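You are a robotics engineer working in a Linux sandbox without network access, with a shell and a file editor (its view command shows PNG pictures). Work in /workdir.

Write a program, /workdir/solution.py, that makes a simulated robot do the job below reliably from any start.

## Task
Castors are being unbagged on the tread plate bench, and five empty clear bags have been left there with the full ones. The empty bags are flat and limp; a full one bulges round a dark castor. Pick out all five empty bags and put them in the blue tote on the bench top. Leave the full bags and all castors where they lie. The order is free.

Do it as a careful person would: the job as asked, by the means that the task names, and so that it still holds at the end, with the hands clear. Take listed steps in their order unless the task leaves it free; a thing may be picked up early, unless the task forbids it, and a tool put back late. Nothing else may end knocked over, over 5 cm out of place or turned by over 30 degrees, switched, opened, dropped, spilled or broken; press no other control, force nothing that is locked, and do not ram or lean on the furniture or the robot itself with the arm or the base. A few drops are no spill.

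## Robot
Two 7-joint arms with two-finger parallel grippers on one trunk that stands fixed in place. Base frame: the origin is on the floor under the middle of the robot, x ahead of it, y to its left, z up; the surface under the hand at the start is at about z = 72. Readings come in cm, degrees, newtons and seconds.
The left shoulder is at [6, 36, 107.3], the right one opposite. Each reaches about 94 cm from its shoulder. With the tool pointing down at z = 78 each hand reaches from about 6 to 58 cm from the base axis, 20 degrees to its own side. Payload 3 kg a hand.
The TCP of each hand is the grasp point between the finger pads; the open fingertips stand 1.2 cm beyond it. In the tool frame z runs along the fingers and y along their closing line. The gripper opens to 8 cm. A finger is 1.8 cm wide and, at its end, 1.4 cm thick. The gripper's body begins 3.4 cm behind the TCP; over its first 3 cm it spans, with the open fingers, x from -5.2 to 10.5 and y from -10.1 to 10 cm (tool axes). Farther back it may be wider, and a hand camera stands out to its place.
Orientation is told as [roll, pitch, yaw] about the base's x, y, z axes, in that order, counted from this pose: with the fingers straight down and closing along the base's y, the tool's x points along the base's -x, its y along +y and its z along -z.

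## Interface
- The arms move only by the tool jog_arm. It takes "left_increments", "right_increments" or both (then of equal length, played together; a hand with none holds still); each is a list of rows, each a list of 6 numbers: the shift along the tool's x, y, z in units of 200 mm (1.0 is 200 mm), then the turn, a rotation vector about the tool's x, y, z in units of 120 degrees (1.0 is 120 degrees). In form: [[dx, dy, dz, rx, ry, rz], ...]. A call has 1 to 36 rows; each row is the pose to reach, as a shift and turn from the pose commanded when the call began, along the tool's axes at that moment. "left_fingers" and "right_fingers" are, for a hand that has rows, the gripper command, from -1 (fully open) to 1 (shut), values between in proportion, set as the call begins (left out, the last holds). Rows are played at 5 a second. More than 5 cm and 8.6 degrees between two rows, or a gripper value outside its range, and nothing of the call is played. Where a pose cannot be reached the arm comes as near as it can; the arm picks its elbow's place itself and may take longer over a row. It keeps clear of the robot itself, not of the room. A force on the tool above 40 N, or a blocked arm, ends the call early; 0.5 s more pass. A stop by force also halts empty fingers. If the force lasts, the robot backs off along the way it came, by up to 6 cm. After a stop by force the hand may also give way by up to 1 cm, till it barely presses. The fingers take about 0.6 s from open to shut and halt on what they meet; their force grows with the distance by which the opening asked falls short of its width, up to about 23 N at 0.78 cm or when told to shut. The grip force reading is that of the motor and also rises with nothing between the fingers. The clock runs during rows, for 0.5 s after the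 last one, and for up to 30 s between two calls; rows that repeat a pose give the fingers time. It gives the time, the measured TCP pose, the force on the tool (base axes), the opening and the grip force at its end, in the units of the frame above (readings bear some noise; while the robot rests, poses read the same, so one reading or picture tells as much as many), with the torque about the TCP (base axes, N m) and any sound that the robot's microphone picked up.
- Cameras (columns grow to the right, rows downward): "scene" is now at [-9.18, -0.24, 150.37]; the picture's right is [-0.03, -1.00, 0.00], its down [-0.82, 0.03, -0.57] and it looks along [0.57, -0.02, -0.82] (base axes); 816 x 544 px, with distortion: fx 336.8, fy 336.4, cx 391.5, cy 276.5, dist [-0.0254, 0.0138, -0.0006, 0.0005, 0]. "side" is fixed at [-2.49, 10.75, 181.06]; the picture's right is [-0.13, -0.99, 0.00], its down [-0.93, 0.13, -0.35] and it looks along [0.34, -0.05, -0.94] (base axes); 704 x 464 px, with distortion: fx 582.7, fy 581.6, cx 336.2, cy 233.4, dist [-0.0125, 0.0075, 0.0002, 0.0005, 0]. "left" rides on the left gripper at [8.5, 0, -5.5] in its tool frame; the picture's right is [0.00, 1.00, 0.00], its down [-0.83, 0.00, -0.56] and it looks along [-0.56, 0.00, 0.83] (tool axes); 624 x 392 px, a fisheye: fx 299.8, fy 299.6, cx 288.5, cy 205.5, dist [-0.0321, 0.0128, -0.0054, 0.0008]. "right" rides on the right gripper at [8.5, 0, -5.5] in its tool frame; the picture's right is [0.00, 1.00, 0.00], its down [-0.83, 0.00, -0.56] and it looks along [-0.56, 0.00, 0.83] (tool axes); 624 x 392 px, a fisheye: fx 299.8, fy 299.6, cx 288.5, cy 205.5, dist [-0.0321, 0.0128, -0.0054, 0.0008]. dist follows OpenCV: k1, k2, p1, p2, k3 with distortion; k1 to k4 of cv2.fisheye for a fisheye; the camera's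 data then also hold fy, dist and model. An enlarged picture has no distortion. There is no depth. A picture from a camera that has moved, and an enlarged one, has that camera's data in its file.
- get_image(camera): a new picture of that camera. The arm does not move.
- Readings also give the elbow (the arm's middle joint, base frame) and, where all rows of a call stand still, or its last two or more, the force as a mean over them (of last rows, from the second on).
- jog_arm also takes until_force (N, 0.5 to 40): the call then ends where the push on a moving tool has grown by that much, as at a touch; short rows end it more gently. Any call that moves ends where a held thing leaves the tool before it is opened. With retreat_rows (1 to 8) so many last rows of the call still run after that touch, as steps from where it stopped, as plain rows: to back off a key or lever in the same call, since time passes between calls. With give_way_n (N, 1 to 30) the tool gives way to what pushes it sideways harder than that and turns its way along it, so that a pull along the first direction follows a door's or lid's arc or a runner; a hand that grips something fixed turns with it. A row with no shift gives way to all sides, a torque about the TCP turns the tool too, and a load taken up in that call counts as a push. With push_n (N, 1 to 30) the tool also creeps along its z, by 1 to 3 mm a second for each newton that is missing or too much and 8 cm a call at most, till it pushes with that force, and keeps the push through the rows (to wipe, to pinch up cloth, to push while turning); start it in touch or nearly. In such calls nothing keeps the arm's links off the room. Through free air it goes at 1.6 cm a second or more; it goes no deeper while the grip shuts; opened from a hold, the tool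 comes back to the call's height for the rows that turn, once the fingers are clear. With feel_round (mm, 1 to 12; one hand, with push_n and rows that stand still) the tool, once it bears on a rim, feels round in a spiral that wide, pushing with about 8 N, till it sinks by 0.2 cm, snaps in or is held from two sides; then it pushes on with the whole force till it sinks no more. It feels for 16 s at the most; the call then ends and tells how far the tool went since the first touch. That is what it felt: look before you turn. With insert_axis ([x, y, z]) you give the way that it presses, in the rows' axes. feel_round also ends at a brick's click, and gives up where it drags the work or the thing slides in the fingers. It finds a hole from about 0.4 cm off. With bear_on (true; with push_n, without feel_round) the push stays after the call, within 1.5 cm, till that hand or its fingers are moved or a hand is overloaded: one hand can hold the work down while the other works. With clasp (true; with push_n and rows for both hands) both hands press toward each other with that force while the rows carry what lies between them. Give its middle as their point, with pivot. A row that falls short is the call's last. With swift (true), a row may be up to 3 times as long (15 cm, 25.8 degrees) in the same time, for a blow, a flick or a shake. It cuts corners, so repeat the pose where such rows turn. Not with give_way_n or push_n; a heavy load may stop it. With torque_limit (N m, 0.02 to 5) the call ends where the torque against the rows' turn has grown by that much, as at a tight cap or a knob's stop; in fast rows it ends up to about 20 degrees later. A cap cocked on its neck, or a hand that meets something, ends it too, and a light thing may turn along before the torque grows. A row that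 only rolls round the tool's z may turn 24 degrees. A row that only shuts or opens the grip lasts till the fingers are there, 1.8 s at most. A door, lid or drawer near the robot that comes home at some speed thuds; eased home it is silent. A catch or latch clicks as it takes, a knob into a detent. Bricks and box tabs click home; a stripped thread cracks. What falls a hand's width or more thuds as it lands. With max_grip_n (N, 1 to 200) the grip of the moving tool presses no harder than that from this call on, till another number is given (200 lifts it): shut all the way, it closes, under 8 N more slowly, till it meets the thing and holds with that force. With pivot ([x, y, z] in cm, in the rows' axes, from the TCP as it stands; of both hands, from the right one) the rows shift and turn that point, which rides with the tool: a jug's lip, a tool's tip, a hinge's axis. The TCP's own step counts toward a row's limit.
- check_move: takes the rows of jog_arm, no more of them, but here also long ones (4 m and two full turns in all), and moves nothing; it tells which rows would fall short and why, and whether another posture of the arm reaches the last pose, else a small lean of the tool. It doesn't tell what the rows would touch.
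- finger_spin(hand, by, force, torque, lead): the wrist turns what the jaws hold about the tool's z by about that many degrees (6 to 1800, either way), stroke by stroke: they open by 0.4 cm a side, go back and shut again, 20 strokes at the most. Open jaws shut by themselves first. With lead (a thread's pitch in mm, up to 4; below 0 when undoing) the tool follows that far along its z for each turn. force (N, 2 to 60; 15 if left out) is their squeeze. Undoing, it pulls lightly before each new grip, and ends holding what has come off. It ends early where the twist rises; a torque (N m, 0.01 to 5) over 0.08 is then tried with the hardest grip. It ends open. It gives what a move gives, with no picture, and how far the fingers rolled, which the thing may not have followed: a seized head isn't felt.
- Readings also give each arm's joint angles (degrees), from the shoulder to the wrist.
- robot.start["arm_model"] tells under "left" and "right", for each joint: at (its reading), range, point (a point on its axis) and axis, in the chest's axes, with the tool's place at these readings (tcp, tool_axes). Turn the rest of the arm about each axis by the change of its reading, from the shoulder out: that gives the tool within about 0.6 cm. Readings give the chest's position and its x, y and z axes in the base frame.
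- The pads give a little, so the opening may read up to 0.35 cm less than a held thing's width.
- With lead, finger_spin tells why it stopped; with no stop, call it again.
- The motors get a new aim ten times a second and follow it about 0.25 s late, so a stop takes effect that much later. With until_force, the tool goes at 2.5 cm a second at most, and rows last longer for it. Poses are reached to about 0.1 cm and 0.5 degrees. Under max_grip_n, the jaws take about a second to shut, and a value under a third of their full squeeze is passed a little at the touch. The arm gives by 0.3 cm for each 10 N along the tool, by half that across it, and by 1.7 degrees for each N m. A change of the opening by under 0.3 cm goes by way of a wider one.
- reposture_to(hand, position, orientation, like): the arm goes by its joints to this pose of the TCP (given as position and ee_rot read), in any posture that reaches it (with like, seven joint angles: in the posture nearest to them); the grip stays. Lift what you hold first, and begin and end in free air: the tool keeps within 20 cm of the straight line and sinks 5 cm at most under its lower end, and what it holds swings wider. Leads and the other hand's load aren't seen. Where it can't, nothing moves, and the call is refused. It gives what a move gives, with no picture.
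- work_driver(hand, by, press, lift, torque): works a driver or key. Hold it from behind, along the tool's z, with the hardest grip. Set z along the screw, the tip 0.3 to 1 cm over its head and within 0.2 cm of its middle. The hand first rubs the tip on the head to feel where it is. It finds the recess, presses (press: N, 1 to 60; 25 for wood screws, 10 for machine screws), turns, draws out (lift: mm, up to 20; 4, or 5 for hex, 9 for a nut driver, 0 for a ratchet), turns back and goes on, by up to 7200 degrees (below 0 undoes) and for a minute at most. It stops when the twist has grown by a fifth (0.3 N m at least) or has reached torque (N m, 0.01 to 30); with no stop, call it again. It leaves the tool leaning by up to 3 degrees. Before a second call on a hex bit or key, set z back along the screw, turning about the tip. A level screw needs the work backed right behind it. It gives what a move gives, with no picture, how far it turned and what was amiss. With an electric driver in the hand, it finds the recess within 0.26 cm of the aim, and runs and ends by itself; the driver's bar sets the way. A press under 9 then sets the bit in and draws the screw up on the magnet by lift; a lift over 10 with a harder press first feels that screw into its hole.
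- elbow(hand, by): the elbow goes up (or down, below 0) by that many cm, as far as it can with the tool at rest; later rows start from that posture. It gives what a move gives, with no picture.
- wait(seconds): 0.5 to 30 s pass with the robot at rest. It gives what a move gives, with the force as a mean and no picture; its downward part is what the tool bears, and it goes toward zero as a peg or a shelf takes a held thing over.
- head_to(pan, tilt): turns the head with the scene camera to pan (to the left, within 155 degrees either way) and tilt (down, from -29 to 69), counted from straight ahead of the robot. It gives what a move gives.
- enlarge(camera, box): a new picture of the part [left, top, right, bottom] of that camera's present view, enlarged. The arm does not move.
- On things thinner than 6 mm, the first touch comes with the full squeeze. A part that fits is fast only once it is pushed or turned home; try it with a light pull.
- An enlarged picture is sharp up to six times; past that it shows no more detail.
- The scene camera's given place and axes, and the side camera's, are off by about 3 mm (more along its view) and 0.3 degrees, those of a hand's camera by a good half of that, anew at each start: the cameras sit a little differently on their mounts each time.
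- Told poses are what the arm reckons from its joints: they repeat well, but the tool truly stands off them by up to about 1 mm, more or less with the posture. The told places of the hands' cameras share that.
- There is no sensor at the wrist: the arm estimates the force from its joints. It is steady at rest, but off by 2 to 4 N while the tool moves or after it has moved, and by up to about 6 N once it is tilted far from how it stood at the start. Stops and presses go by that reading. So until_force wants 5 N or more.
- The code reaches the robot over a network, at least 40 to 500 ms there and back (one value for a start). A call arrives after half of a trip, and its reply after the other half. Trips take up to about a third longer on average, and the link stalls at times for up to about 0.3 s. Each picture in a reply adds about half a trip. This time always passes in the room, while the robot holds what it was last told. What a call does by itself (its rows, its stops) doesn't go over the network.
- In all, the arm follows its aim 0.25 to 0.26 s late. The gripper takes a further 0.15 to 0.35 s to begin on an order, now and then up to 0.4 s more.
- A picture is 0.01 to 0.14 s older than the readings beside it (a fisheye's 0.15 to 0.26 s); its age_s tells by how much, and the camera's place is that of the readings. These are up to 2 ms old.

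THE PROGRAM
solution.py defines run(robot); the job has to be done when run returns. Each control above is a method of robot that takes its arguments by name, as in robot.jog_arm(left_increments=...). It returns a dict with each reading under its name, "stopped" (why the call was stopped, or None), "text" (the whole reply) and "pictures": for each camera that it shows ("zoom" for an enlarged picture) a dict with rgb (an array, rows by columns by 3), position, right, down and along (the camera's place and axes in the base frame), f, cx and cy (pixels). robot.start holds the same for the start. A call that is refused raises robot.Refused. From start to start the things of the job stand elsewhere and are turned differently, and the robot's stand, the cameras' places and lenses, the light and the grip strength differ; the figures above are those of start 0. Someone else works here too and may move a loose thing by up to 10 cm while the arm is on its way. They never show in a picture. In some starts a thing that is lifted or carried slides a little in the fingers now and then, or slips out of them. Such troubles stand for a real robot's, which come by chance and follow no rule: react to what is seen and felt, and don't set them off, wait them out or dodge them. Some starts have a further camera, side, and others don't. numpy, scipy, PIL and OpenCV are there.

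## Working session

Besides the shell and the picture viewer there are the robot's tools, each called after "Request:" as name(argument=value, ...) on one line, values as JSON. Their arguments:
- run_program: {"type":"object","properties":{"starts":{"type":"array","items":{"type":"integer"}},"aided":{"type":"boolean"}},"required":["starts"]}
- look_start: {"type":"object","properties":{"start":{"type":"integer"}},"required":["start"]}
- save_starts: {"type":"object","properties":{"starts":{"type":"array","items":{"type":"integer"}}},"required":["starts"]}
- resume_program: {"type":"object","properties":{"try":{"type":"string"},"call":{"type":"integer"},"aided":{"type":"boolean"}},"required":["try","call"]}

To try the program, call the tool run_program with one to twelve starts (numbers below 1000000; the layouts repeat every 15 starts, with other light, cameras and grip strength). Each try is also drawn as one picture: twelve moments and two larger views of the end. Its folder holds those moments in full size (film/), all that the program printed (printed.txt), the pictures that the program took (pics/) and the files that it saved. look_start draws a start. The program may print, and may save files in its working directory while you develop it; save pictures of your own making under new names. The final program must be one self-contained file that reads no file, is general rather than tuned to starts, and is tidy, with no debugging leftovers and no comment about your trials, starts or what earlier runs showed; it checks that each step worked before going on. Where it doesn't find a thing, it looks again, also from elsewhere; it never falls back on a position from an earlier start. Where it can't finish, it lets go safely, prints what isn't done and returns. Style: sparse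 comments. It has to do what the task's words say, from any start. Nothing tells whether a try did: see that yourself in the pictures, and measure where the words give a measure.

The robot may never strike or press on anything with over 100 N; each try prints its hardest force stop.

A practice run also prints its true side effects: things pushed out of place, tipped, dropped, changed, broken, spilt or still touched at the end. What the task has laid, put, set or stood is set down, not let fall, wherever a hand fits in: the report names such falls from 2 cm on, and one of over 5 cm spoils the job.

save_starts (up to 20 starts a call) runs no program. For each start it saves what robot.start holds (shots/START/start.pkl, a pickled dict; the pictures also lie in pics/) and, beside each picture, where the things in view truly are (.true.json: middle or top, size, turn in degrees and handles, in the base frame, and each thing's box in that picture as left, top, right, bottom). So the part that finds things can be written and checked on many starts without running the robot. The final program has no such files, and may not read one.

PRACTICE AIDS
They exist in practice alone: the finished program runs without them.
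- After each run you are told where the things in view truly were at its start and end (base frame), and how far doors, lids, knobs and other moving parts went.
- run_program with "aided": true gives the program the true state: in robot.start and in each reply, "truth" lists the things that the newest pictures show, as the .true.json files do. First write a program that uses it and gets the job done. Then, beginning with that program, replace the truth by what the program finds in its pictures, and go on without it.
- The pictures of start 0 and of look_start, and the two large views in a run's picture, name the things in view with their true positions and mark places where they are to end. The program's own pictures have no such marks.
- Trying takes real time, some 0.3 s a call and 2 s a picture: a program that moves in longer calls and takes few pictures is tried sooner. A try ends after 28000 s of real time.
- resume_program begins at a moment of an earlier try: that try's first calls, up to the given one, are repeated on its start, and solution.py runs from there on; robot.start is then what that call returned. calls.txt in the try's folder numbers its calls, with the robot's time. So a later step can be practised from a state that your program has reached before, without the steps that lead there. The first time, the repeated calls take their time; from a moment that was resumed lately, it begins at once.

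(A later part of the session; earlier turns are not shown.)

```bash
cd /workdir && cat dev/p0.py dev/p1.py
```

```text
"""Puts the five empty bags from the bench into the blue tote.

Lengths are in cm and angles in degrees, in the base frame. A pose is
[x, y, z, yaw, lean]; the lean tips the fingers away from the hand camera.
"""
from dataclasses import dataclass
from itertools import product

import cv2
import numpy as np
from scipy import ndimage
from scipy.spatial.transform import Rotation

BAG_COUNT = 5
BENCH_Z = 72.0
FILM_Z = BENCH_Z + 1.3
RIM_Z = BENCH_Z + 12.0
SET_DOWN_Z = BENCH_Z + 2.8
GUARD_Z = RIM_Z + 3.0
TRAVEL_Z = RIM_Z + 11.0
SURVEY_Z = BENCH_Z + 42.0

TOTE_RIM = np.array([20.0, 15.0])
TOTE_FOOT = np.array([18.5, 13.5])
TOTE_WALL = 2.4

SIDES = {"left": 1, "right": -1}
DOWN = np.diag([-1.0, 1.0, -1.0])
WRIST_BACK, WRIST_ASIDE = 20.7, 8.8
OPEN_GAP = 8.0
FILM_GAP = (0.06, 1.0)
TOUCH_FORCE = 6.0
PINCH_PUSH = 8.0
PINCH_GAPS = (5.5, 7.0, 4.5, 8.0)
MAX_ROUNDS = 40

CELL = 0.25
MAP_CORNER = np.array([5.0, -125.0])
MAP_SHAPE = (440, 1000)
CASTOR_SHADE = 0.093


class Stuck(Exception):
    """A step could not be done."""


def wrap(angle, period=360):
    return (angle + period / 2) % period - period / 2


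def heading(angle):
    return np.stack([np.cos(np.radians(angle)), np.sin(np.radians(angle))], -1)


def distance(a, b):
    """Distance as seen from above."""
    return np.linalg.norm(np.asarray(a)[..., :2] - np.asarray(b)[..., :2], axis=-1)


def excess(value):
    return np.maximum(value, 0)


def combine(*choices):
    return np.array(list(product(*choices)), float)


def tool_axes(poses):
    poses = np.asarray(poses, float)
    angles = np.stack([-poses[..., 4], poses[..., 3]], -1)
    return Rotation.from_euler("yz", angles, degrees=True).as_matrix() @ DOWN


def backed(poses, z):
    """The poses moved along the fingers to the height z."""
    poses = np.array(poses, float)
    along = tool_axes(poses)[..., 2]
    poses[..., :3] += along * ((z - poses[..., 2]) / along[..., 2])[..., None]
    return poses


HAND_HULL = np.vstack([
    combine((-3.2, 3.2), np.linspace(-10.2, 10.2, 9), (-3.4, -8, -12)),
    combine((-5.2,), (-6, 0, 6), (-3.4, -8, -12)),
    combine((5.5, 8, 10.7), (-2.5, 2.5), (-3.4, -8)),
    combine((-5, 5), (-5, 5), (-16,)),
    combine((9, 14), (-5, 5), (-15,)),
])


def hand_hull(poses):
    """Points on the gripper's body, its camera and the wrist, for each pose."""
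    return poses[:, None, :3] + HAND_HULL @ tool_axes(poses).transpose(0, 2, 1)


def map_points(z, stride=1):
    x, y = (MAP_CORNER[k] + CELL * np.arange(0, MAP_SHAPE[k], stride) for k in (0, 1))
    return np.stack(np.broadcast_arrays(x[:, None], y[None, :], z), -1)


def map_value(layer, at):
    index = np.round((np.asarray(at)[..., :2] - MAP_CORNER) / CELL).astype(int)
    index = np.clip(index, 0, np.array(MAP_SHAPE) - 1)
    return layer[index[..., 0], index[..., 1]]


def map_polygon(corners, stride=1):
    mask = np.zeros(np.array(MAP_SHAPE) // stride, np.uint8)
    index = np.round((corners - MAP_CORNER)[:, ::-1] / (CELL * stride) * 16).astype(np.int32)
    return cv2.fillConvexPoly(mask, cv2.convexHull(index), 1, shift=4) > 0


def morph(layer, operation, width):
    size = int(width / CELL) | 1
    disc = cv2.getStructuringElement(cv2.MORPH_ELLIPSE, (size, size))
    return cv2.morphologyEx(layer.astype(np.float32), operation, disc).astype(layer.dtype)


def inset(mask):
    """How far each cell lies inside the mask."""
    return cv2.distanceTransform(mask.astype(np.uint8), cv2.DIST_L2, 5) * CELL


def project(picture, points):
    """Pixel columns and rows of the points, and which of them are in the picture."""
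    way = points - picture["position"]
    x, y, z = way @ picture["right"], way @ picture["down"], way @ picture["along"]
    aside = np.hypot(x, y) + 1e-9
    angle = np.arctan2(aside, z)
    k = picture.get("dist", np.zeros(5))
    if picture.get("model") == "fisheye":
        scale = angle * np.polyval([k[3], k[2], k[1], k[0], 1], angle ** 2) / aside
        a, b = x * scale, y * scale
    else:
        a, b = x / np.maximum(z, 1), y / np.maximum(z, 1)
        r2 = np.minimum(a * a + b * b, 4)
        scale = np.polyval([k[4], k[1], k[0], 1], r2)
        a, b = (a * scale + 2 * k[2] * a * b + k[3] * (r2 + 2 * a * a),
                b * scale + 2 * k[3] * a * b + k[2] * (r2 + 2 * b * b))
    u = picture["f"] * a + picture["cx"]
    v = picture.get("fy", picture["f"]) * b + picture["cy"]
    height, width = picture["rgb"].shape[:2]
    return u, v, (angle < 1.06) & (u > 1) & (u < width - 2) & (v > 1) & (v < height - 2)


@dataclass(eq=False)
class Bag:
    centre: np.ndarray
    angle: float        # of the long side
    area: float
    depth: np.ndarray   # map of the distance from its edge
    shade: float        # contrast of its darkest broad patch
    tint: float
    free: float         # share of the outline that borders on bare bench
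    hidden: float       # share of the outline that is out of view
    handled: bool = False

    def is_film(self):
        # Paper is smaller than a flat bag and lacks its bluish tint.
        return self.area > 115 or self.tint > 1.035

    def may_be_empty(self):
        return self.handled or (self.is_film() and self.shade < 1.25 * CASTOR_SHADE and 45 < self.area < 230
                                and self.free > 0.3 and self.free + self.hidden > 0.5)

    def looks_empty(self):
        return self.handled or (self.may_be_empty() and self.shade < CASTOR_SHADE
                                and self.area > 90 and self.hidden < 0.35)

    def plainly_empty(self):
        return self.handled or (self.looks_empty() and self.area > 105 and self.free > 0.78)


class View:
    """A picture laid onto the bench map, with the robot and the tote left out."""

    def __init__(self, picture, spheres):
        self.picture, self.spheres = picture, spheres
        self.eye = np.asarray(picture["position"])
        self.rgb, self.seen = self.laid_on(FILM_Z)
        red, _, blue = cv2.split(cv2.GaussianBlur(self.rgb, (0, 0), 1))
        pale = self.seen & (blue > 0.98 * red) & (blue < 1.55 * red)
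        # The opening takes away the glints on the film and on the tread.
        self.matt = cv2.GaussianBlur(morph(self.rgb[..., 0], cv2.MORPH_OPEN, 1.0), (0, 0), 0.8)
        brightest = np.sort(self.matt * pale, axis=None)[-int(150 / CELL ** 2)]
        self.film_level = 0.64 * max(brightest, 135)
        film = ndimage.binary_fill_holes(pale & (self.matt > self.film_level))
        self.film = morph(film & (self.matt > 0.8 * self.film_level), cv2.MORPH_OPEN, 1.5) & self.seen

    def laid_on(self, z):
        points = map_points(z)
        u, v, seen = project(self.picture, points)
        rgb = cv2.remap(self.picture["rgb"].astype(np.float32), u.astype(np.float32),
                        v.astype(np.float32), cv2.INTER_LINEAR)
        rays = points[2::4, 2::4] - self.eye
        rays /= np.linalg.norm(rays, axis=-1, keepdims=True)
        ways = self.spheres[:, :3] - self.eye
        grazing = np.sqrt(excess((ways ** 2).sum(1) - self.spheres[:, 3] ** 2))
        clear = (rays @ ways.T < grazing).all(-1) & (rays[..., 2] < -0.38)
        return rgb, seen & clear.repeat(4, 0).repeat(4, 1)

    def tote_votes(self):
        """At the rim's height: 1 for blue, -1 for background, 0 for pale or unseen."""
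        rgb, seen = self.laid_on(RIM_Z)
        red, green, blue = cv2.split(cv2.GaussianBlur(rgb, (0, 0), 1))
        is_blue = (blue > 1.55 * red) & (blue > 1.3 * green) & (blue > red + 25)
        return (seen * np.where(is_blue, 1, -1 * (red < self.film_level)))[::2, ::2]

    def leave_out(self, tote):
        self.seen &= ~map_polygon(tote.shadow(self.eye, FILM_Z))
        self.film &= self.seen

    def bare(self):
        return morph(self.seen & (self.matt < 0.85 * self.film_level), cv2.MORPH_OPEN, 4.0)

    def shows_gone(self, bag):
        return (self.seen & ~self.film)[bag.depth > bag.depth.max() / 3].mean() > 0.4

    def bags(self, film):
        """Splits a mask of film into bag-sized pieces and measures them."""
        depth = inset(film)
        peaks, seeds = cv2.GaussianBlur(depth, (0, 0), 1.2 / CELL), []
        while peaks.max() > 1.7 and len(seeds) < 80:
            row, column = np.unravel_index(peaks.argmax(), MAP_SHAPE)
            cv2.circle(peaks, (int(column), int(row)), int(max(8, depth[row, column]) / CELL), 0, -1)
            seeds.append((row, column))
        owner = np.zeros(MAP_SHAPE, int)
        for number, seed in enumerate(seeds, 1):
            owner[seed] = number
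        away, nearest = ndimage.distance_transform_edt(owner == 0, return_indices=True)
        owner = owner[tuple(nearest)] * (away * CELL < 10.5)
        patch = ndimage.label(film)[0]
        return [self.measure((owner == owner[seed]) & (patch == patch[seed]))
                for seed in seeds if 1.7 < depth[seed] < 8]

    def measure(self, piece):
        cells = np.argwhere(piece)
        box = tuple(slice(max(low - 12, 0), high + 12) for low, high in zip(cells.min(0), cells.max(0)))
        depth = inset(piece)
        inner, matt, rgb, seen = depth[box], self.matt[box], self.rgb[box], self.seen[box]
        ring = abs(inset(~piece[box]) - 1.5) < 0.5
        bench = ring & seen & (matt < self.film_level)
        # A castor is a dark patch wider than any crease.
        patch = np.percentile(morph(matt, cv2.MORPH_CLOSE, 2.0)[inner >= min(1.5, inner.max())], 8)
        shade = 1 - patch / np.percentile(matt[inner >= min(0.8, inner.max())], 90)
        own, around = (np.median(rgb[where], axis=0) + 1
                       for where in (piece[box], bench if bench.any() else piece[box]))
        _, (length, width), angle = cv2.minAreaRect(cells.astype(np.float32))
        return Bag(centre=MAP_CORNER + CELL * cells.mean(0), angle=angle + 90 * (width > length),
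                   area=len(cells) * CELL ** 2, depth=depth, shade=shade,
                   tint=own[1] / own[0] * around[0] / around[1],
                   free=bench.sum() / ring.sum(), hidden=1 - seen[ring].mean())


class Tote:
    CORNERS = combine((-1, 1), (-1, 1))

    def __init__(self, place):
        self.place = np.array(place, float)
        self.centre, self.angle = self.place[:2], self.place[2]
        self.axes = heading(self.angle + np.array([0, 90]))

    def local(self, points):
        return (np.asarray(points)[..., :2] - self.centre) @ self.axes.T

    def world(self, local):
        return self.centre + local @ self.axes

    def outside(self, points):
        """Distance beyond the rim's outer edge; negative within it."""
        return (abs(self.local(points)) - TOTE_RIM).max(-1)

    def clearance(self, points):
        beside = abs(self.outside(points) + TOTE_WALL / 2) - TOTE_WALL / 2
        return np.maximum(beside, points[..., 2] - RIM_Z)

    def shadow(self, eye, z):
        """The corners of rim and foot, cast from a camera onto the height z."""
        return np.vstack([eye[:2] + (self.world(self.CORNERS * half) - eye[:2]) * (eye[2] - z) / (eye[2] - level)
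                          for half, level in ((TOTE_RIM, RIM_Z), (TOTE_FOOT, BENCH_Z))])

    def support(self, votes):
        """The blue area less the background area that this tote would cover."""
        return sum(layer[map_polygon(self.shadow(eye, RIM_Z), 2)].sum() for eye, layer in votes) * (2 * CELL) ** 2

    def refitted(self, votes, turns):
        def merit(place):
            return Tote(place).support(votes) - np.abs(place - self.place) @ (1.0, 1.0, 0.3)

        shifts = range(-12, 13, 4)
        best = max(self.place + combine(shifts, shifts, turns), key=merit)
        for step in (2, 2, 1, 1, 0.5, 0.5, 0.25):
            best = max(best + step * combine((0, -1, 1), (0, -1, 1), (0, -2.5, 2.5)), key=merit)
        return Tote(best)


def find_tote(views):
    """The best fit of the tote's shape to a blue patch in these views, or None."""
    votes = [(view.eye, view.tote_votes()) for view in views]
    fits = []
    for _, layer in votes:
        _, _, stats, middles = cv2.connectedComponentsWithStats((layer > 0).astype(np.uint8))
        for area, middle in zip(stats[1:, cv2.CC_STAT_AREA], middles[1:]):
            if area * (2 * CELL) ** 2 > 300:
                guess = Tote([*(MAP_CORNER + 2 * CELL * middle[::-1]), 0])
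                fits.append(guess.refitted(votes, range(-90, 90, 15)).refitted(votes, [0]))
    best = max(fits, key=lambda tote: tote.support(votes), default=None)
    return best if best and max(best.support([vote]) for vote in votes) > 600 else None
```

```bash
cd /workdir && cat dev/p2.py dev/dbg.py dev/build.sh dev/ev.sh
```

```text
class Link:
    """The robot with its newest readings."""

    def __init__(self, robot):
        self.robot, self.readings = robot, dict(robot.start)

    def call(self, name, **arguments):
        reply = getattr(self.robot, name)(**arguments)
        self.readings.update(reply)
        return reply


class Arm:
    def __init__(self, link, side):
        self.link, self.side, self.sign = link, side, SIDES[side]
        self.model = link.robot.start["arm_model"][side]
        self.shoulder = self.joints()[0][1]

    def read(self, name):
        return self.link.readings[f"{self.side}_{name}"]

    def bearing(self, at):
        off = np.asarray(at)[..., :2] - self.shoulder[:2]
        return np.degrees(np.arctan2(off[..., 1], off[..., 0]))

    def outward(self, bearing, radius, z):
        return np.array([*(self.shoulder[:2] + radius * heading(bearing)), z, bearing, 0])

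    def frame(self):
        turn = Rotation.from_euler("xyz", self.read("ee_rot"), degrees=True)
        return np.array(self.read("position")), turn.as_matrix() @ DOWN

    def pose(self):
        at, (_, pitch, yaw) = self.read("position"), self.read("ee_rot")
        wound = self.bearing(at) + self.sign * self.read("joint angles")[6]
        return np.array([*at, wound + wrap(yaw - wound), -pitch])

    def joints(self):
        """Points and axes of the seven joints."""
        turn = np.array(self.link.readings["chest axes"]).T
        shift = np.array(self.link.readings["chest position"])
        changes = np.subtract(self.read("joint angles"), self.model["at"])
        points, axes = [], []
        for change, point, axis in zip(changes, np.array(self.model["point"]), np.array(self.model["axis"])):
            points.append(turn @ point + shift)
            axes.append(turn @ axis)
            turn = turn @ Rotation.from_rotvec(axis * change, degrees=True).as_matrix()
            shift = points[-1] - turn @ point
        return np.array(points), np.array(axes)

    def spheres(self, camera):
        """Rows [x, y, z, radius] that cover what this arm may hide from the camera."""
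        (_, shoulder, upper, elbow, _, wrist, flange), axes = self.joints()
        at, tool = self.frame()
        foot, finger = np.array([*shoulder[:2], BENCH_Z + 2]), self.read("finger_gap") / 2
        hand = [([0, -8, -7], [0, 8, -7], 4.3)]
        hand += [([0, s * (finger + 0.7), 0.2], [0, s * (finger + 1.8), -3.5], 1.8) for s in (-1, 1)]
        rods = [(foot, shoulder, 9), (foot - [5, 0, 0], foot, 12),
                (shoulder - 7 * axes[1], shoulder + 7 * axes[1], 8), (shoulder, upper, 9),
                (upper, elbow, 9), (elbow - 6 * axes[3], elbow + 6 * axes[3], 8)]
        if camera != self.side:
            hand += [([4, 0, -9], [9, 0, -5.5], 3.5), ([0, -8, -10], [0, 8, -10], 4.3)]
            rods += [(elbow, wrist, 8), (wrist - 7 * axes[5], wrist + 7 * axes[5], 7),
                     (flange, flange - 16 * tool[:, 2], 7)]
        rods += [(at + tool @ a, at + tool @ b, radius) for a, b, radius in hand]
        return np.array([[*centre, radius] for a, b, radius in rods
                         for centre in np.linspace(a, b, int(2 * np.linalg.norm(b - a) / radius) + 2)])

    def span(self, poses):
        """Distance from the shoulder to the wrist at these poses."""
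        along = tool_axes(poses)[..., 2]
        way = self.shoulder - poses[..., :3] + WRIST_BACK * along
        axial = (way * along).sum(-1)
        radial = np.linalg.norm(way - axial[..., None] * along, axis=-1)
        return np.hypot(axial, radial - WRIST_ASIDE)

    def strain(self, poses):
        """Cost of coming down to each pose; infinite where the arm can't."""
        spans = np.array([self.span(backed(poses, z)) for z in (poses[:, 2], RIM_Z, TRAVEL_Z)])
        near, far = spans.min(0), spans.max(0)
        twist = self.sign * (poses[:, 3] - self.bearing(poses))
        low, high = self.model["range"][6]
        hull = hand_hull(poses)
        from_post = distance(hull, self.shoulder).min(1)
        cost = (0.15 * excess(28 - near) ** 2 + 0.4 * excess(far - 67) ** 2 + (twist / 60) ** 2
                + 0.12 * abs(poses[:, 4]) + 0.15 * excess(16 - from_post) ** 2)
        possible = ((near > 22.5) & (far < 71.2) & (twist > low + 12) & (twist < high - 12)
                    & (from_post > 10.5) & (hull[..., 2].min(1) > BENCH_Z + 0.7))
        return np.where(possible, cost, np.inf)

    def path(self, goals, step):
        """Poses at most a step apart through the goals, bent to keep off the arm's own post."""
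        poses, last = [], self.pose()
        for goal in np.array(goals, float):
            count = int(np.linalg.norm((goal - last)[3:]) / max(7, 1.5 * step)) + 1
            while True:
                leg = np.linspace(last, goal, count + 1)
                radii = distance(leg, self.shoulder)
                least = np.minimum(32, np.linspace(radii[0], radii[-1], count + 1))
                leg[:, :2] += (leg[:, :2] - self.shoulder[:2]) * excess(least / radii - 1)[:, None]
                if np.linalg.norm(np.diff(leg[:, :3], axis=0), axis=1).max() <= step:
                    break
                count += 1
            poses.extend(leg[1:])
            last = goal
        return np.array(poses)

    def rows(self, poses):
        at, axes = self.frame()
        turns = Rotation.from_matrix(axes.T @ tool_axes(poses)).as_rotvec(degrees=True)
        return np.hstack([(poses[:, :3] - at) @ axes / 20, turns / 120]).tolist()

    def jog(self, rows, gap=None, **options):
        options[f"{self.side}_increments"] = rows
        if gap is not None:
            options[f"{self.side}_fingers"] = 1 - 2 * gap / OPEN_GAP
        return self.link.call("jog_arm", **options)["stopped"]

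    def move(self, *goals, step=4.5, **options):
        """Goes through the goals; tells whether it got to the last one."""
        poses = self.path([*goals, goals[-1]], step)
        for part in np.array_split(poses, len(poses) // 25 + 1):
            if self.jog(self.rows(part), **options):
                return False
        return np.linalg.norm((self.pose() - poses[-1]) * (1, 1, 1, 0.2, 0.2)) < 1.5

    def reaches(self, *goals):
        rows = self.rows(self.path(goals, 12))[-36:]
        reply = self.link.call("check_move", **{f"{self.side}_increments": rows})
        return "fall short" not in reply["text"]

    def rise(self, **options):
        pose = self.pose()
        return pose[2] > TRAVEL_Z - 2 or self.move(backed(pose, TRAVEL_Z), step=3, **options)

    def feel_down(self, pose):
        """Goes toward the pose till the hand touches something; gives the height reached."""
        self.move(pose, step=0.6, until_force=TOUCH_FORCE)
        return self.pose()[2]

    def set_gap(self, gap, **options):
        self.jog([[0.0] * 6], gap=gap, **options)

    def holds_film(self):
        return FILM_GAP[0] < self.read("finger_gap") < FILM_GAP[1]




import time as _t, pickle as _p, functools as _f
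_LOG=[]
def _fmt(v):
    if isinstance(v,Bag): return 'Bag(%.1f,%.1f a%d ang%d s%.3f t%.2f f%.2f h%.2f%s%s)'%(*v.centre,v.area,v.angle,v.shade,v.tint,v.free,v.hidden,' H'*v.handled,' P'*bool(v.plainly_empty()))
    if isinstance(v,np.ndarray): return str(np.round(v,1).tolist())
    if isinstance(v,(list,tuple)): return '['+', '.join(map(_fmt,v))+']'
    if isinstance(v,Arm): return v.side
    if isinstance(v,View): return 'V'
    return str(v)
def _tr(cls,name):
    f=getattr(cls,name)
    @_f.wraps(f)
    def g(s,*a,**k):
        r=f(s,*a,**k)
        print('#',name,_fmt(a),'->',_fmt(r),_fmt(s.tote.place) if name in('follow_tote','survey') else '')
        return r
    setattr(cls,name,g)
for _n in 'survey follow_tote take_in inspect pinch lower carry plan_set_down stow confirm_stowed put_back fetch search use'.split():
    if hasattr(Job,_n): _tr(Job,_n)
_call=Link.call; _N=[0]; _TR={}
def _c(s,name,**k):
    t=_t.time(); r=_call(s,name,**k); _N[0]+=1
    h=[x for x in SIDES if x+'_increments' in k]
    m=' %d %s %s (%.0fs)'%(_N[0],name,{a.replace('_increments',''):(len(b) if 'incr' in a else b) for a,b in k.items()},_t.time()-t)
    if name=='check_move': m+=' '+r['text']
    elif h: m+=' t%s %s %s F%s gap %s/%s %s'%(r['time_s'],*[r[h[0]+'_'+x] for x in('position','ee_rot','ft_force','finger_gap','grip_force')],r['stopped'] or '')
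    if h and name=='jog_arm': m+=''.join(' !!'+l for l in r['text'].split('\n') if not l.startswith(('left','right','chest','head','time_s','stopped')))
    print(m)
    for c,p in r.get('pictures',{}).items():
        _LOG.append((_N[0],c,{**p,'rgb':cv2.imencode('.png',p['rgb'])[1]},{a:b for a,b in s.readings.items() if a not in('pictures','text')}))
    for x in r.get('truth',[]):
        if 'empty' in x['name'] or 'tote' in x['name'] or 'full' in x['name']:
            key=tuple(np.round(x['centre']))
            if not any(np.linalg.norm(np.subtract(key,o))<2.5 for o in _TR) and ('full' not in x['name'] or 0):
                print('      TRUTH',x['name'][:14],x['centre'],x.get('top_z'),x.get('yaw')); _TR[key]=1
    return r
Link.call=_c
_run=run
def run(robot):
    try: _run(robot)
    finally:
        _p.dump(_LOG,open('log.pkl','wb')); print('\n'*3000)
cd /workdir; cat dev/p0.py dev/p1.py dev/p2.py dev/p3.py > solution.py
for f in "$@"; do cat dev/$f.py >> solution.py; done
python3 -c "import ast;ast.parse(open('solution.py').read())"; wc -l solution.py; date
for d in "$@"; do echo "== $d"; grep -v "changed by as much as was asked" $d/printed.txt | grep "stopped\|!!\|False\|None\|fall short\|search\|reposture\|Stopped\|Not done\|All five\|Error\|put_back" | grep -v "TRUTH\|# survey\|# use" | cut -c1-${W:-300}; done
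```

```bash
cd /workdir && cat dev/p3.py
```

```text
def ranked(poses, costs, count=8):
    """The cheapest possible poses as (cost, pose), each unlike the ones before it."""
    chosen = []
    while len(chosen) < count and np.isfinite(costs).any():
        best = costs.argmin()
        chosen.append((costs[best], poses[best]))
        alike = (abs(poses - poses[best]) < (5, 5, 5, 25, 5)).all(1)
        costs = np.where(alike, np.inf, costs)
    return chosen


def wall_cost(poses, tote):
    """Cost of passing the tote's walls on the way down to each pose."""
    room = np.min([tote.clearance(hand_hull(backed(poses, z))).min(1)
                   for z in (poses[:, 2], RIM_Z - 6, RIM_Z - 2)], axis=0)
    return np.where(room > 1.2, 1.5 * excess(3.5 - room) ** 2, np.inf)


def pinch_poses(arm, bag, gap, tote, heap):
    """Poses with both fingertips on the bag and the hand clear of the tote and the full bags."""
    shifts = np.arange(-6, 6.1, 1.5)
    spots = bag.centre + combine(shifts, shifts)
    spots = spots[map_value(bag.depth, spots) > 1.2]
    poses = np.array([[*spot, FILM_Z, bearing + arm.sign * twist, lean]
                      for spot, bearing in zip(spots, arm.bearing(spots))
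                      for twist in range(-195, 106, 15)
                      for lean in (0, 8, -8, 15, -15, 20, -22, -30, -36)]).reshape(-1, 5)
    if not len(poses):
        return []
    across = heading(poses[:, 3] + 90) * (gap / 2 + 0.5)
    costs = (arm.strain(poses) + wall_cost(poses, tote) + 0.3 * distance(poses, bag.centre) ** 2
             + 2 * np.sin(np.radians(poses[:, 3] - bag.angle)) ** 2)
    for tip in (poses[:, :2] + across, poses[:, :2] - across):
        costs += 3 * excess(1 - map_value(bag.depth, tip)) + 20 * map_value(heap, tip)
    bulge = BENCH_Z + np.minimum(6.5, 1.6 * inset(morph(heap, cv2.MORPH_DILATE, 5.0)))
    hull = hand_hull(poses)
    return ranked(poses, costs + 4 * excess(map_value(bulge, hull) - hull[..., 2]).max(1))


def set_down_poses(arm, tote, overhang, used):
    """Poses inside the tote; the overhang is where the bag's middle lies from the fingers at yaw 0."""
    spots = tote.world(combine(np.arange(-12, 12.1, 1.5), np.arange(-7, 7.1, 1.0)))
    poses = np.array([[*spot, SET_DOWN_Z, tote.angle + quarter, lean] for spot in spots
                      for quarter in range(-270, 271, 90) for lean in (0, 10, -10, 20, -20)])
    middles = (poses[:, :2] + overhang[0] * heading(poses[:, 3]) + overhang[1] * heading(poses[:, 3] + 90))
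    costs = (arm.strain(poses) + wall_cost(poses, tote)
             + (excess(abs(tote.local(middles)) - (TOTE_FOOT - 9)) ** 2).sum(1))
    for spot in used:
        costs += 0.03 * excess(11 - distance(middles, tote.world(spot))) ** 2
    return ranked(poses, costs)


class Job:
    def __init__(self, robot):
        self.link = Link(robot)
        self.arms = [Arm(self.link, side) for side in SIDES]
        self.arm = self.tote = self.pinched_at = None
        self.leads = []     # bags on the bench that may be empty
        self.tried = []     # places where a look or a pinch came to nothing
        self.lost_at = []   # places where a bag got away from the fingers
        self.stowed = []    # places in the tote where a bag was set down
        self.once_bare = np.zeros(MAP_SHAPE, bool)
        self.heap = np.zeros(MAP_SHAPE, bool)

    def view(self, camera, picture=None):
        picture = picture or self.link.call("get_image", camera=camera)["pictures"][camera]
        return View(picture, np.vstack([arm.spheres(camera) for arm in self.arms]))

    def head_view(self, at):
        way = np.array([*at[:2], BENCH_Z]) - self.link.robot.start["pictures"]["scene"]["position"]
        aim = np.degrees([np.arctan2(way[1], way[0]), np.arctan2(-way[2], np.hypot(*way[:2]))])
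        if abs(aim - self.link.readings["head pan, tilt"]).max() > 10:
            self.link.call("head_to", pan=float(aim[0]), tilt=float(min(aim[1], 68)))
        return self.view("scene")

    def take_in(self, view):
        """Brings the maps and the leads up to date; gives this view's possibly empty bags."""
        view.leave_out(self.tote)
        bags = [bag for bag in view.bags(view.film) if bag.may_be_empty()]
        if self.lost_at:
            # A bag that got away may be crumpled, but it lies where the bench was bare.
            for stray in view.bags(morph(view.film & self.once_bare, cv2.MORPH_OPEN, 3.5)):
                if stray.area > 35 and stray.is_film() and distance(self.lost_at, stray.centre).min() < 25:
                    stray.handled = True
                    twins = [bag for bag in bags if distance(bag.centre, stray.centre) < 7]
                    if not any(bag.plainly_empty() for bag in twins):
                        bags = [bag for bag in bags if bag not in twins] + [stray]
        self.once_bare |= view.bare()
        self.heap = np.where(view.seen, view.film, self.heap)
        self.leads = [lead for lead in self.leads if not view.shows_gone(lead)]
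        for bag in bags:
            twins = [lead for lead in self.leads if distance(lead.centre, bag.centre) < 7]
            if bag.plainly_empty() or not any(lead.plainly_empty() for lead in twins):
                self.leads = [lead for lead in self.leads if lead not in twins] + [bag]
        for bag in bags + self.leads:
            if bag.looks_empty():
                self.heap &= ~morph(bag.depth > 0, cv2.MORPH_DILATE, 2.0)
        return bags

    def use(self, arm):
        """Makes this the working arm, with the other one out of its way."""
        if arm is not self.arm:
            self.park(next(other for other in self.arms if other is not arm))
            self.arm = arm

    def park(self, arm):
        self.travel(arm, arm.outward(60 * arm.sign, 36, SURVEY_Z + 6))

    def travel(self, arm, pose, **options):
        """Moves an empty hand through free air, in another posture if the present one won't do."""
        if not (arm.rise() or arm.rise()):
            raise Stuck(f"the {arm.side} hand can't be lifted")
        if arm.move(pose, **options):
            return True
        try:
            self.link.call("reposture_to", hand=arm.side, position=pose[:3].tolist(),
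                           orientation=[0.0, float(-pose[4]), float(wrap(pose[3]))], like=arm.model["at"])
        except self.link.robot.Refused:
            return False
        return arm.move(pose, **options)

    def other_views(self):
        """Views from more and more places."""
        for spot in self.lost_at[-1:]:
            bearing, radius = self.arm.bearing(spot), distance(spot, self.arm.shoulder)
            if self.travel(self.arm, self.arm.outward(bearing, np.clip(radius - 15, 32, 68), SURVEY_Z)):
                yield self.view(self.arm.side)
        for arm in self.arms:
            self.park(arm)
        for y in (0, 60, -60):
            yield self.head_view((50, y))
        for arm in self.arms:
            for bearing, radius in ((35, 32), (-10, 32), (-55, 38), (-25, 62), (10, 60)):
                self.use(arm)
                if self.travel(arm, arm.outward(arm.sign * bearing, radius, SURVEY_Z)):
                    yield self.view(arm.side)

    def survey(self):
        pictures = self.link.robot.start["pictures"]
        views = [self.view(camera, pictures.get(camera)) for camera in ("scene", *SIDES)]
        further = self.other_views()
        while not (tote := find_tote(views[-3:])):
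            views.append(next(further, None))
            if views[-1] is None:
                raise Stuck("the blue tote was not found")
        self.tote = tote
        for view in views:
            self.take_in(view)

    def follow_tote(self, views):
        """Fits the tote anew; tells whether it stands where it was thought to."""
        votes = [(view.eye, view.tote_votes()) for view in views]
        old, self.tote = self.tote, self.tote.refitted(votes, range(-20, 21, 10))
        return distance(old.centre, self.tote.centre) < 1.5 and abs(old.angle - self.tote.angle) < 4

    def failures(self, bag):
        return sum(distance(spot, bag.centre) < 5 for spot in self.tried)

    def plain_lead(self):
        """The plainly empty bag nearest to the tote, so that the way there is clear."""
        leads = [lead for lead in self.leads if lead.plainly_empty() and self.failures(lead) < 6]
        return min(leads, key=lambda lead: self.tote.outside(lead.centre), default=None)

    def doubtful_lead(self):
        leads = [lead for lead in self.leads if not self.failures(lead)]
        return min(leads, key=lambda lead: lead.shade - 0.2 * (lead.free + lead.hidden), default=None)

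    def search(self):
        for view in self.other_views():
            self.take_in(view)
            if self.plain_lead():
                return True
        return False

    def plan_pinch(self, bag, gap):
        """The arm that best reaches both the bag and the tote, and its pinch poses."""
        plans = []
        for arm in self.arms:
            pinches = pinch_poses(arm, bag, gap, self.tote, self.heap)
            places = pinches and set_down_poses(arm, self.tote, (0, 0), [])
            if places:
                cost = pinches[0][0] + places[0][0] + 5 * (arm is not self.arm)
                plans.append((cost, arm, [pose for _, pose in pinches]))
        return min(plans, key=lambda plan: plan[0])[1:] if plans else (None, [])

    def inspect(self, lead, gap):
        """Looks at a lead from close above; gives the bag if it lies there and is empty."""
        self.leads.remove(lead)
        arm, poses = self.plan_pinch(lead, gap)
        if arm is None:
            return None
        self.use(arm)
        above = backed(poses[0], TRAVEL_Z)
        behind = above - [*(4 * heading(above[3])), 0, 0, 0]
        if not self.travel(arm, behind if 25 < arm.span(behind) < 70 else above, gap=gap):
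            return None
        view = self.view(arm.side)
        if self.tote.outside(lead.centre) < 25:
            self.follow_tote([view, self.head_view(self.tote.centre)])
        bags = [bag for bag in self.take_in(view) if bag.looks_empty() and distance(bag.centre, lead.centre) < 5]
        return bags[0] if bags else None

    def pinch(self, bag, gap):
        """Presses the open fingers onto the bag, gathers it up and lifts it."""
        arm = self.arm
        poses = (pose for _, pose in pinch_poses(arm, bag, gap, self.tote, self.heap))
        pose = next((pose for pose in poses if arm.reaches(backed(pose, TRAVEL_Z), pose)), None)
        if pose is None or not arm.move(backed(pose, TRAVEL_Z), backed(pose, GUARD_Z), gap=gap):
            return False
        if not self.lower(backed(pose, FILM_Z - 1.5), FILM_Z + 1.2):
            return False
        self.pinched_at = pose
        self.once_bare |= bag.depth > 0
        arm.set_gap(0, push_n=PINCH_PUSH)
        arm.set_gap(0)
        if not arm.holds_film():
            self.lost_at.append(pose[:2])
            arm.set_gap(gap)
            return False
        self.leads = [lead for lead in self.leads if distance(lead.centre, bag.centre) > 5]
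        return self.carry(backed(pose, TRAVEL_Z), step=2.5)

    def lower(self, pose, low_enough):
        """Feels down toward the pose; an early touch is believed only if it comes again."""
        for _ in range(2):
            z = self.arm.feel_down(pose)
            if z < low_enough:
                return True
            self.arm.move(backed(pose, z + 1.5))
        return False

    def carry(self, *goals, step=3.5):
        """Moves the held bag through the goals; tells whether it is still held."""
        for _ in range(3):
            arrived = self.arm.move(*goals, step=step)
            if not self.arm.holds_film():
                self.lost_at.append(self.arm.pose()[:2])
                return False
            if arrived:
                return True
            goals = goals[-1:]
        self.put_back()
        return False

    def route(self, pose):
        """Way to a pose above the tote that goes straight in over the nearest wall."""
        above = backed(pose, TRAVEL_Z)
        entry = self.tote.world(np.clip(self.tote.local(self.arm.pose()), 10 - TOTE_RIM, TOTE_RIM - 10))
        gates = np.linspace([*entry, *above[2:]], above, 5)
        spans = self.arm.span(gates)
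        return [*gates[(spans > 25) & (spans < 69)][:1], above]

    def plan_set_down(self, overhang):
        for _, pose in set_down_poses(self.arm, self.tote, overhang, self.stowed):
            if self.arm.reaches(*self.route(pose), pose):
                return pose
        return None

    def stow(self, bag):
        """Carries the held bag to the tote and sets it down inside."""
        arm = self.arm
        overhang = heading(self.pinched_at[3] + np.array([0, 90])) @ (bag.centre - self.pinched_at[:2])
        for _ in range(4):
            pose = self.plan_set_down(overhang)
            if pose is None:
                break
            spot, turn = self.tote.local(pose), pose[3] - self.tote.angle
            if not self.carry(*self.route(pose)):
                return False
            if not self.follow_tote([self.view(arm.side), self.head_view(self.tote.centre)]):
                continue
            pose = np.array([*self.tote.world(spot), SET_DOWN_Z, self.tote.angle + turn, pose[4]])
            if not self.carry(backed(pose, GUARD_Z)):
                return False
            if self.lower(pose, SET_DOWN_Z + 3.5):
                arm.set_gap(OPEN_GAP)
                arm.rise()
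                return self.confirm_stowed(pose)
            if not self.carry(backed(pose, TRAVEL_Z)):
                return False
        self.put_back()
        return False

    def confirm_stowed(self, pose):
        view = self.view(self.arm.side)
        if (view.film & (distance(map_points(FILM_Z), pose) < 10)).sum() * CELL ** 2 < 30:
            self.lost_at.append(pose[:2])
            return False
        self.stowed.append(self.tote.local(pose))
        return True

    def put_back(self):
        """Sets a held bag down where it was picked up."""
        arm = self.arm
        if arm is None or not arm.holds_film():
            return
        arm.rise()
        if arm.move(backed(self.pinched_at, TRAVEL_Z)):
            arm.feel_down(backed(self.pinched_at, FILM_Z + 0.5))
        else:
            arm.feel_down(backed(arm.pose(), SET_DOWN_Z))
        self.lost_at.append(arm.pose()[:2])
        arm.set_gap(OPEN_GAP)
        arm.rise()

    def fetch(self, lead):
        gap = PINCH_GAPS[self.failures(lead) % len(PINCH_GAPS)]
        bag = self.inspect(lead, gap)
        if bag and self.pinch(bag, gap) and self.stow(bag):
            return True
        self.tried.append(lead.centre)
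        if bag:
            self.arm.rise()
            self.take_in(self.view(self.arm.side))
        return False

    def work(self):
        self.survey()
        searched = False
        for _ in range(MAX_ROUNDS):
            missing = len(self.stowed) < BAG_COUNT
            if not self.plain_lead() and not searched:
                if missing:
                    searched = not self.search()
                else:
                    self.park(self.arm)
                    self.take_in(self.head_view((self.tote.centre + self.pinched_at[:2]) / 2))
                    searched = True
            lead = self.plain_lead() or (self.doubtful_lead() if missing else None)
            if lead is None:
                return
            if self.fetch(lead):
                searched = False

    def finish(self):
        self.put_back()
        if self.arm:
            self.arm.rise()


def run(robot):
    job = Job(robot)
    for stage in (job.work, job.finish):
        try:
            stage()
        except (Stuck, robot.Refused) as trouble:
            print(f"Stopped: {trouble}")
    left = BAG_COUNT - len(job.stowed)
    if left > 0:
        print(f"Not done: {left} of the {BAG_COUNT} empty bags could not be set down in the tote.")
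    else:
        print("All five empty bags are in the tote.")
```

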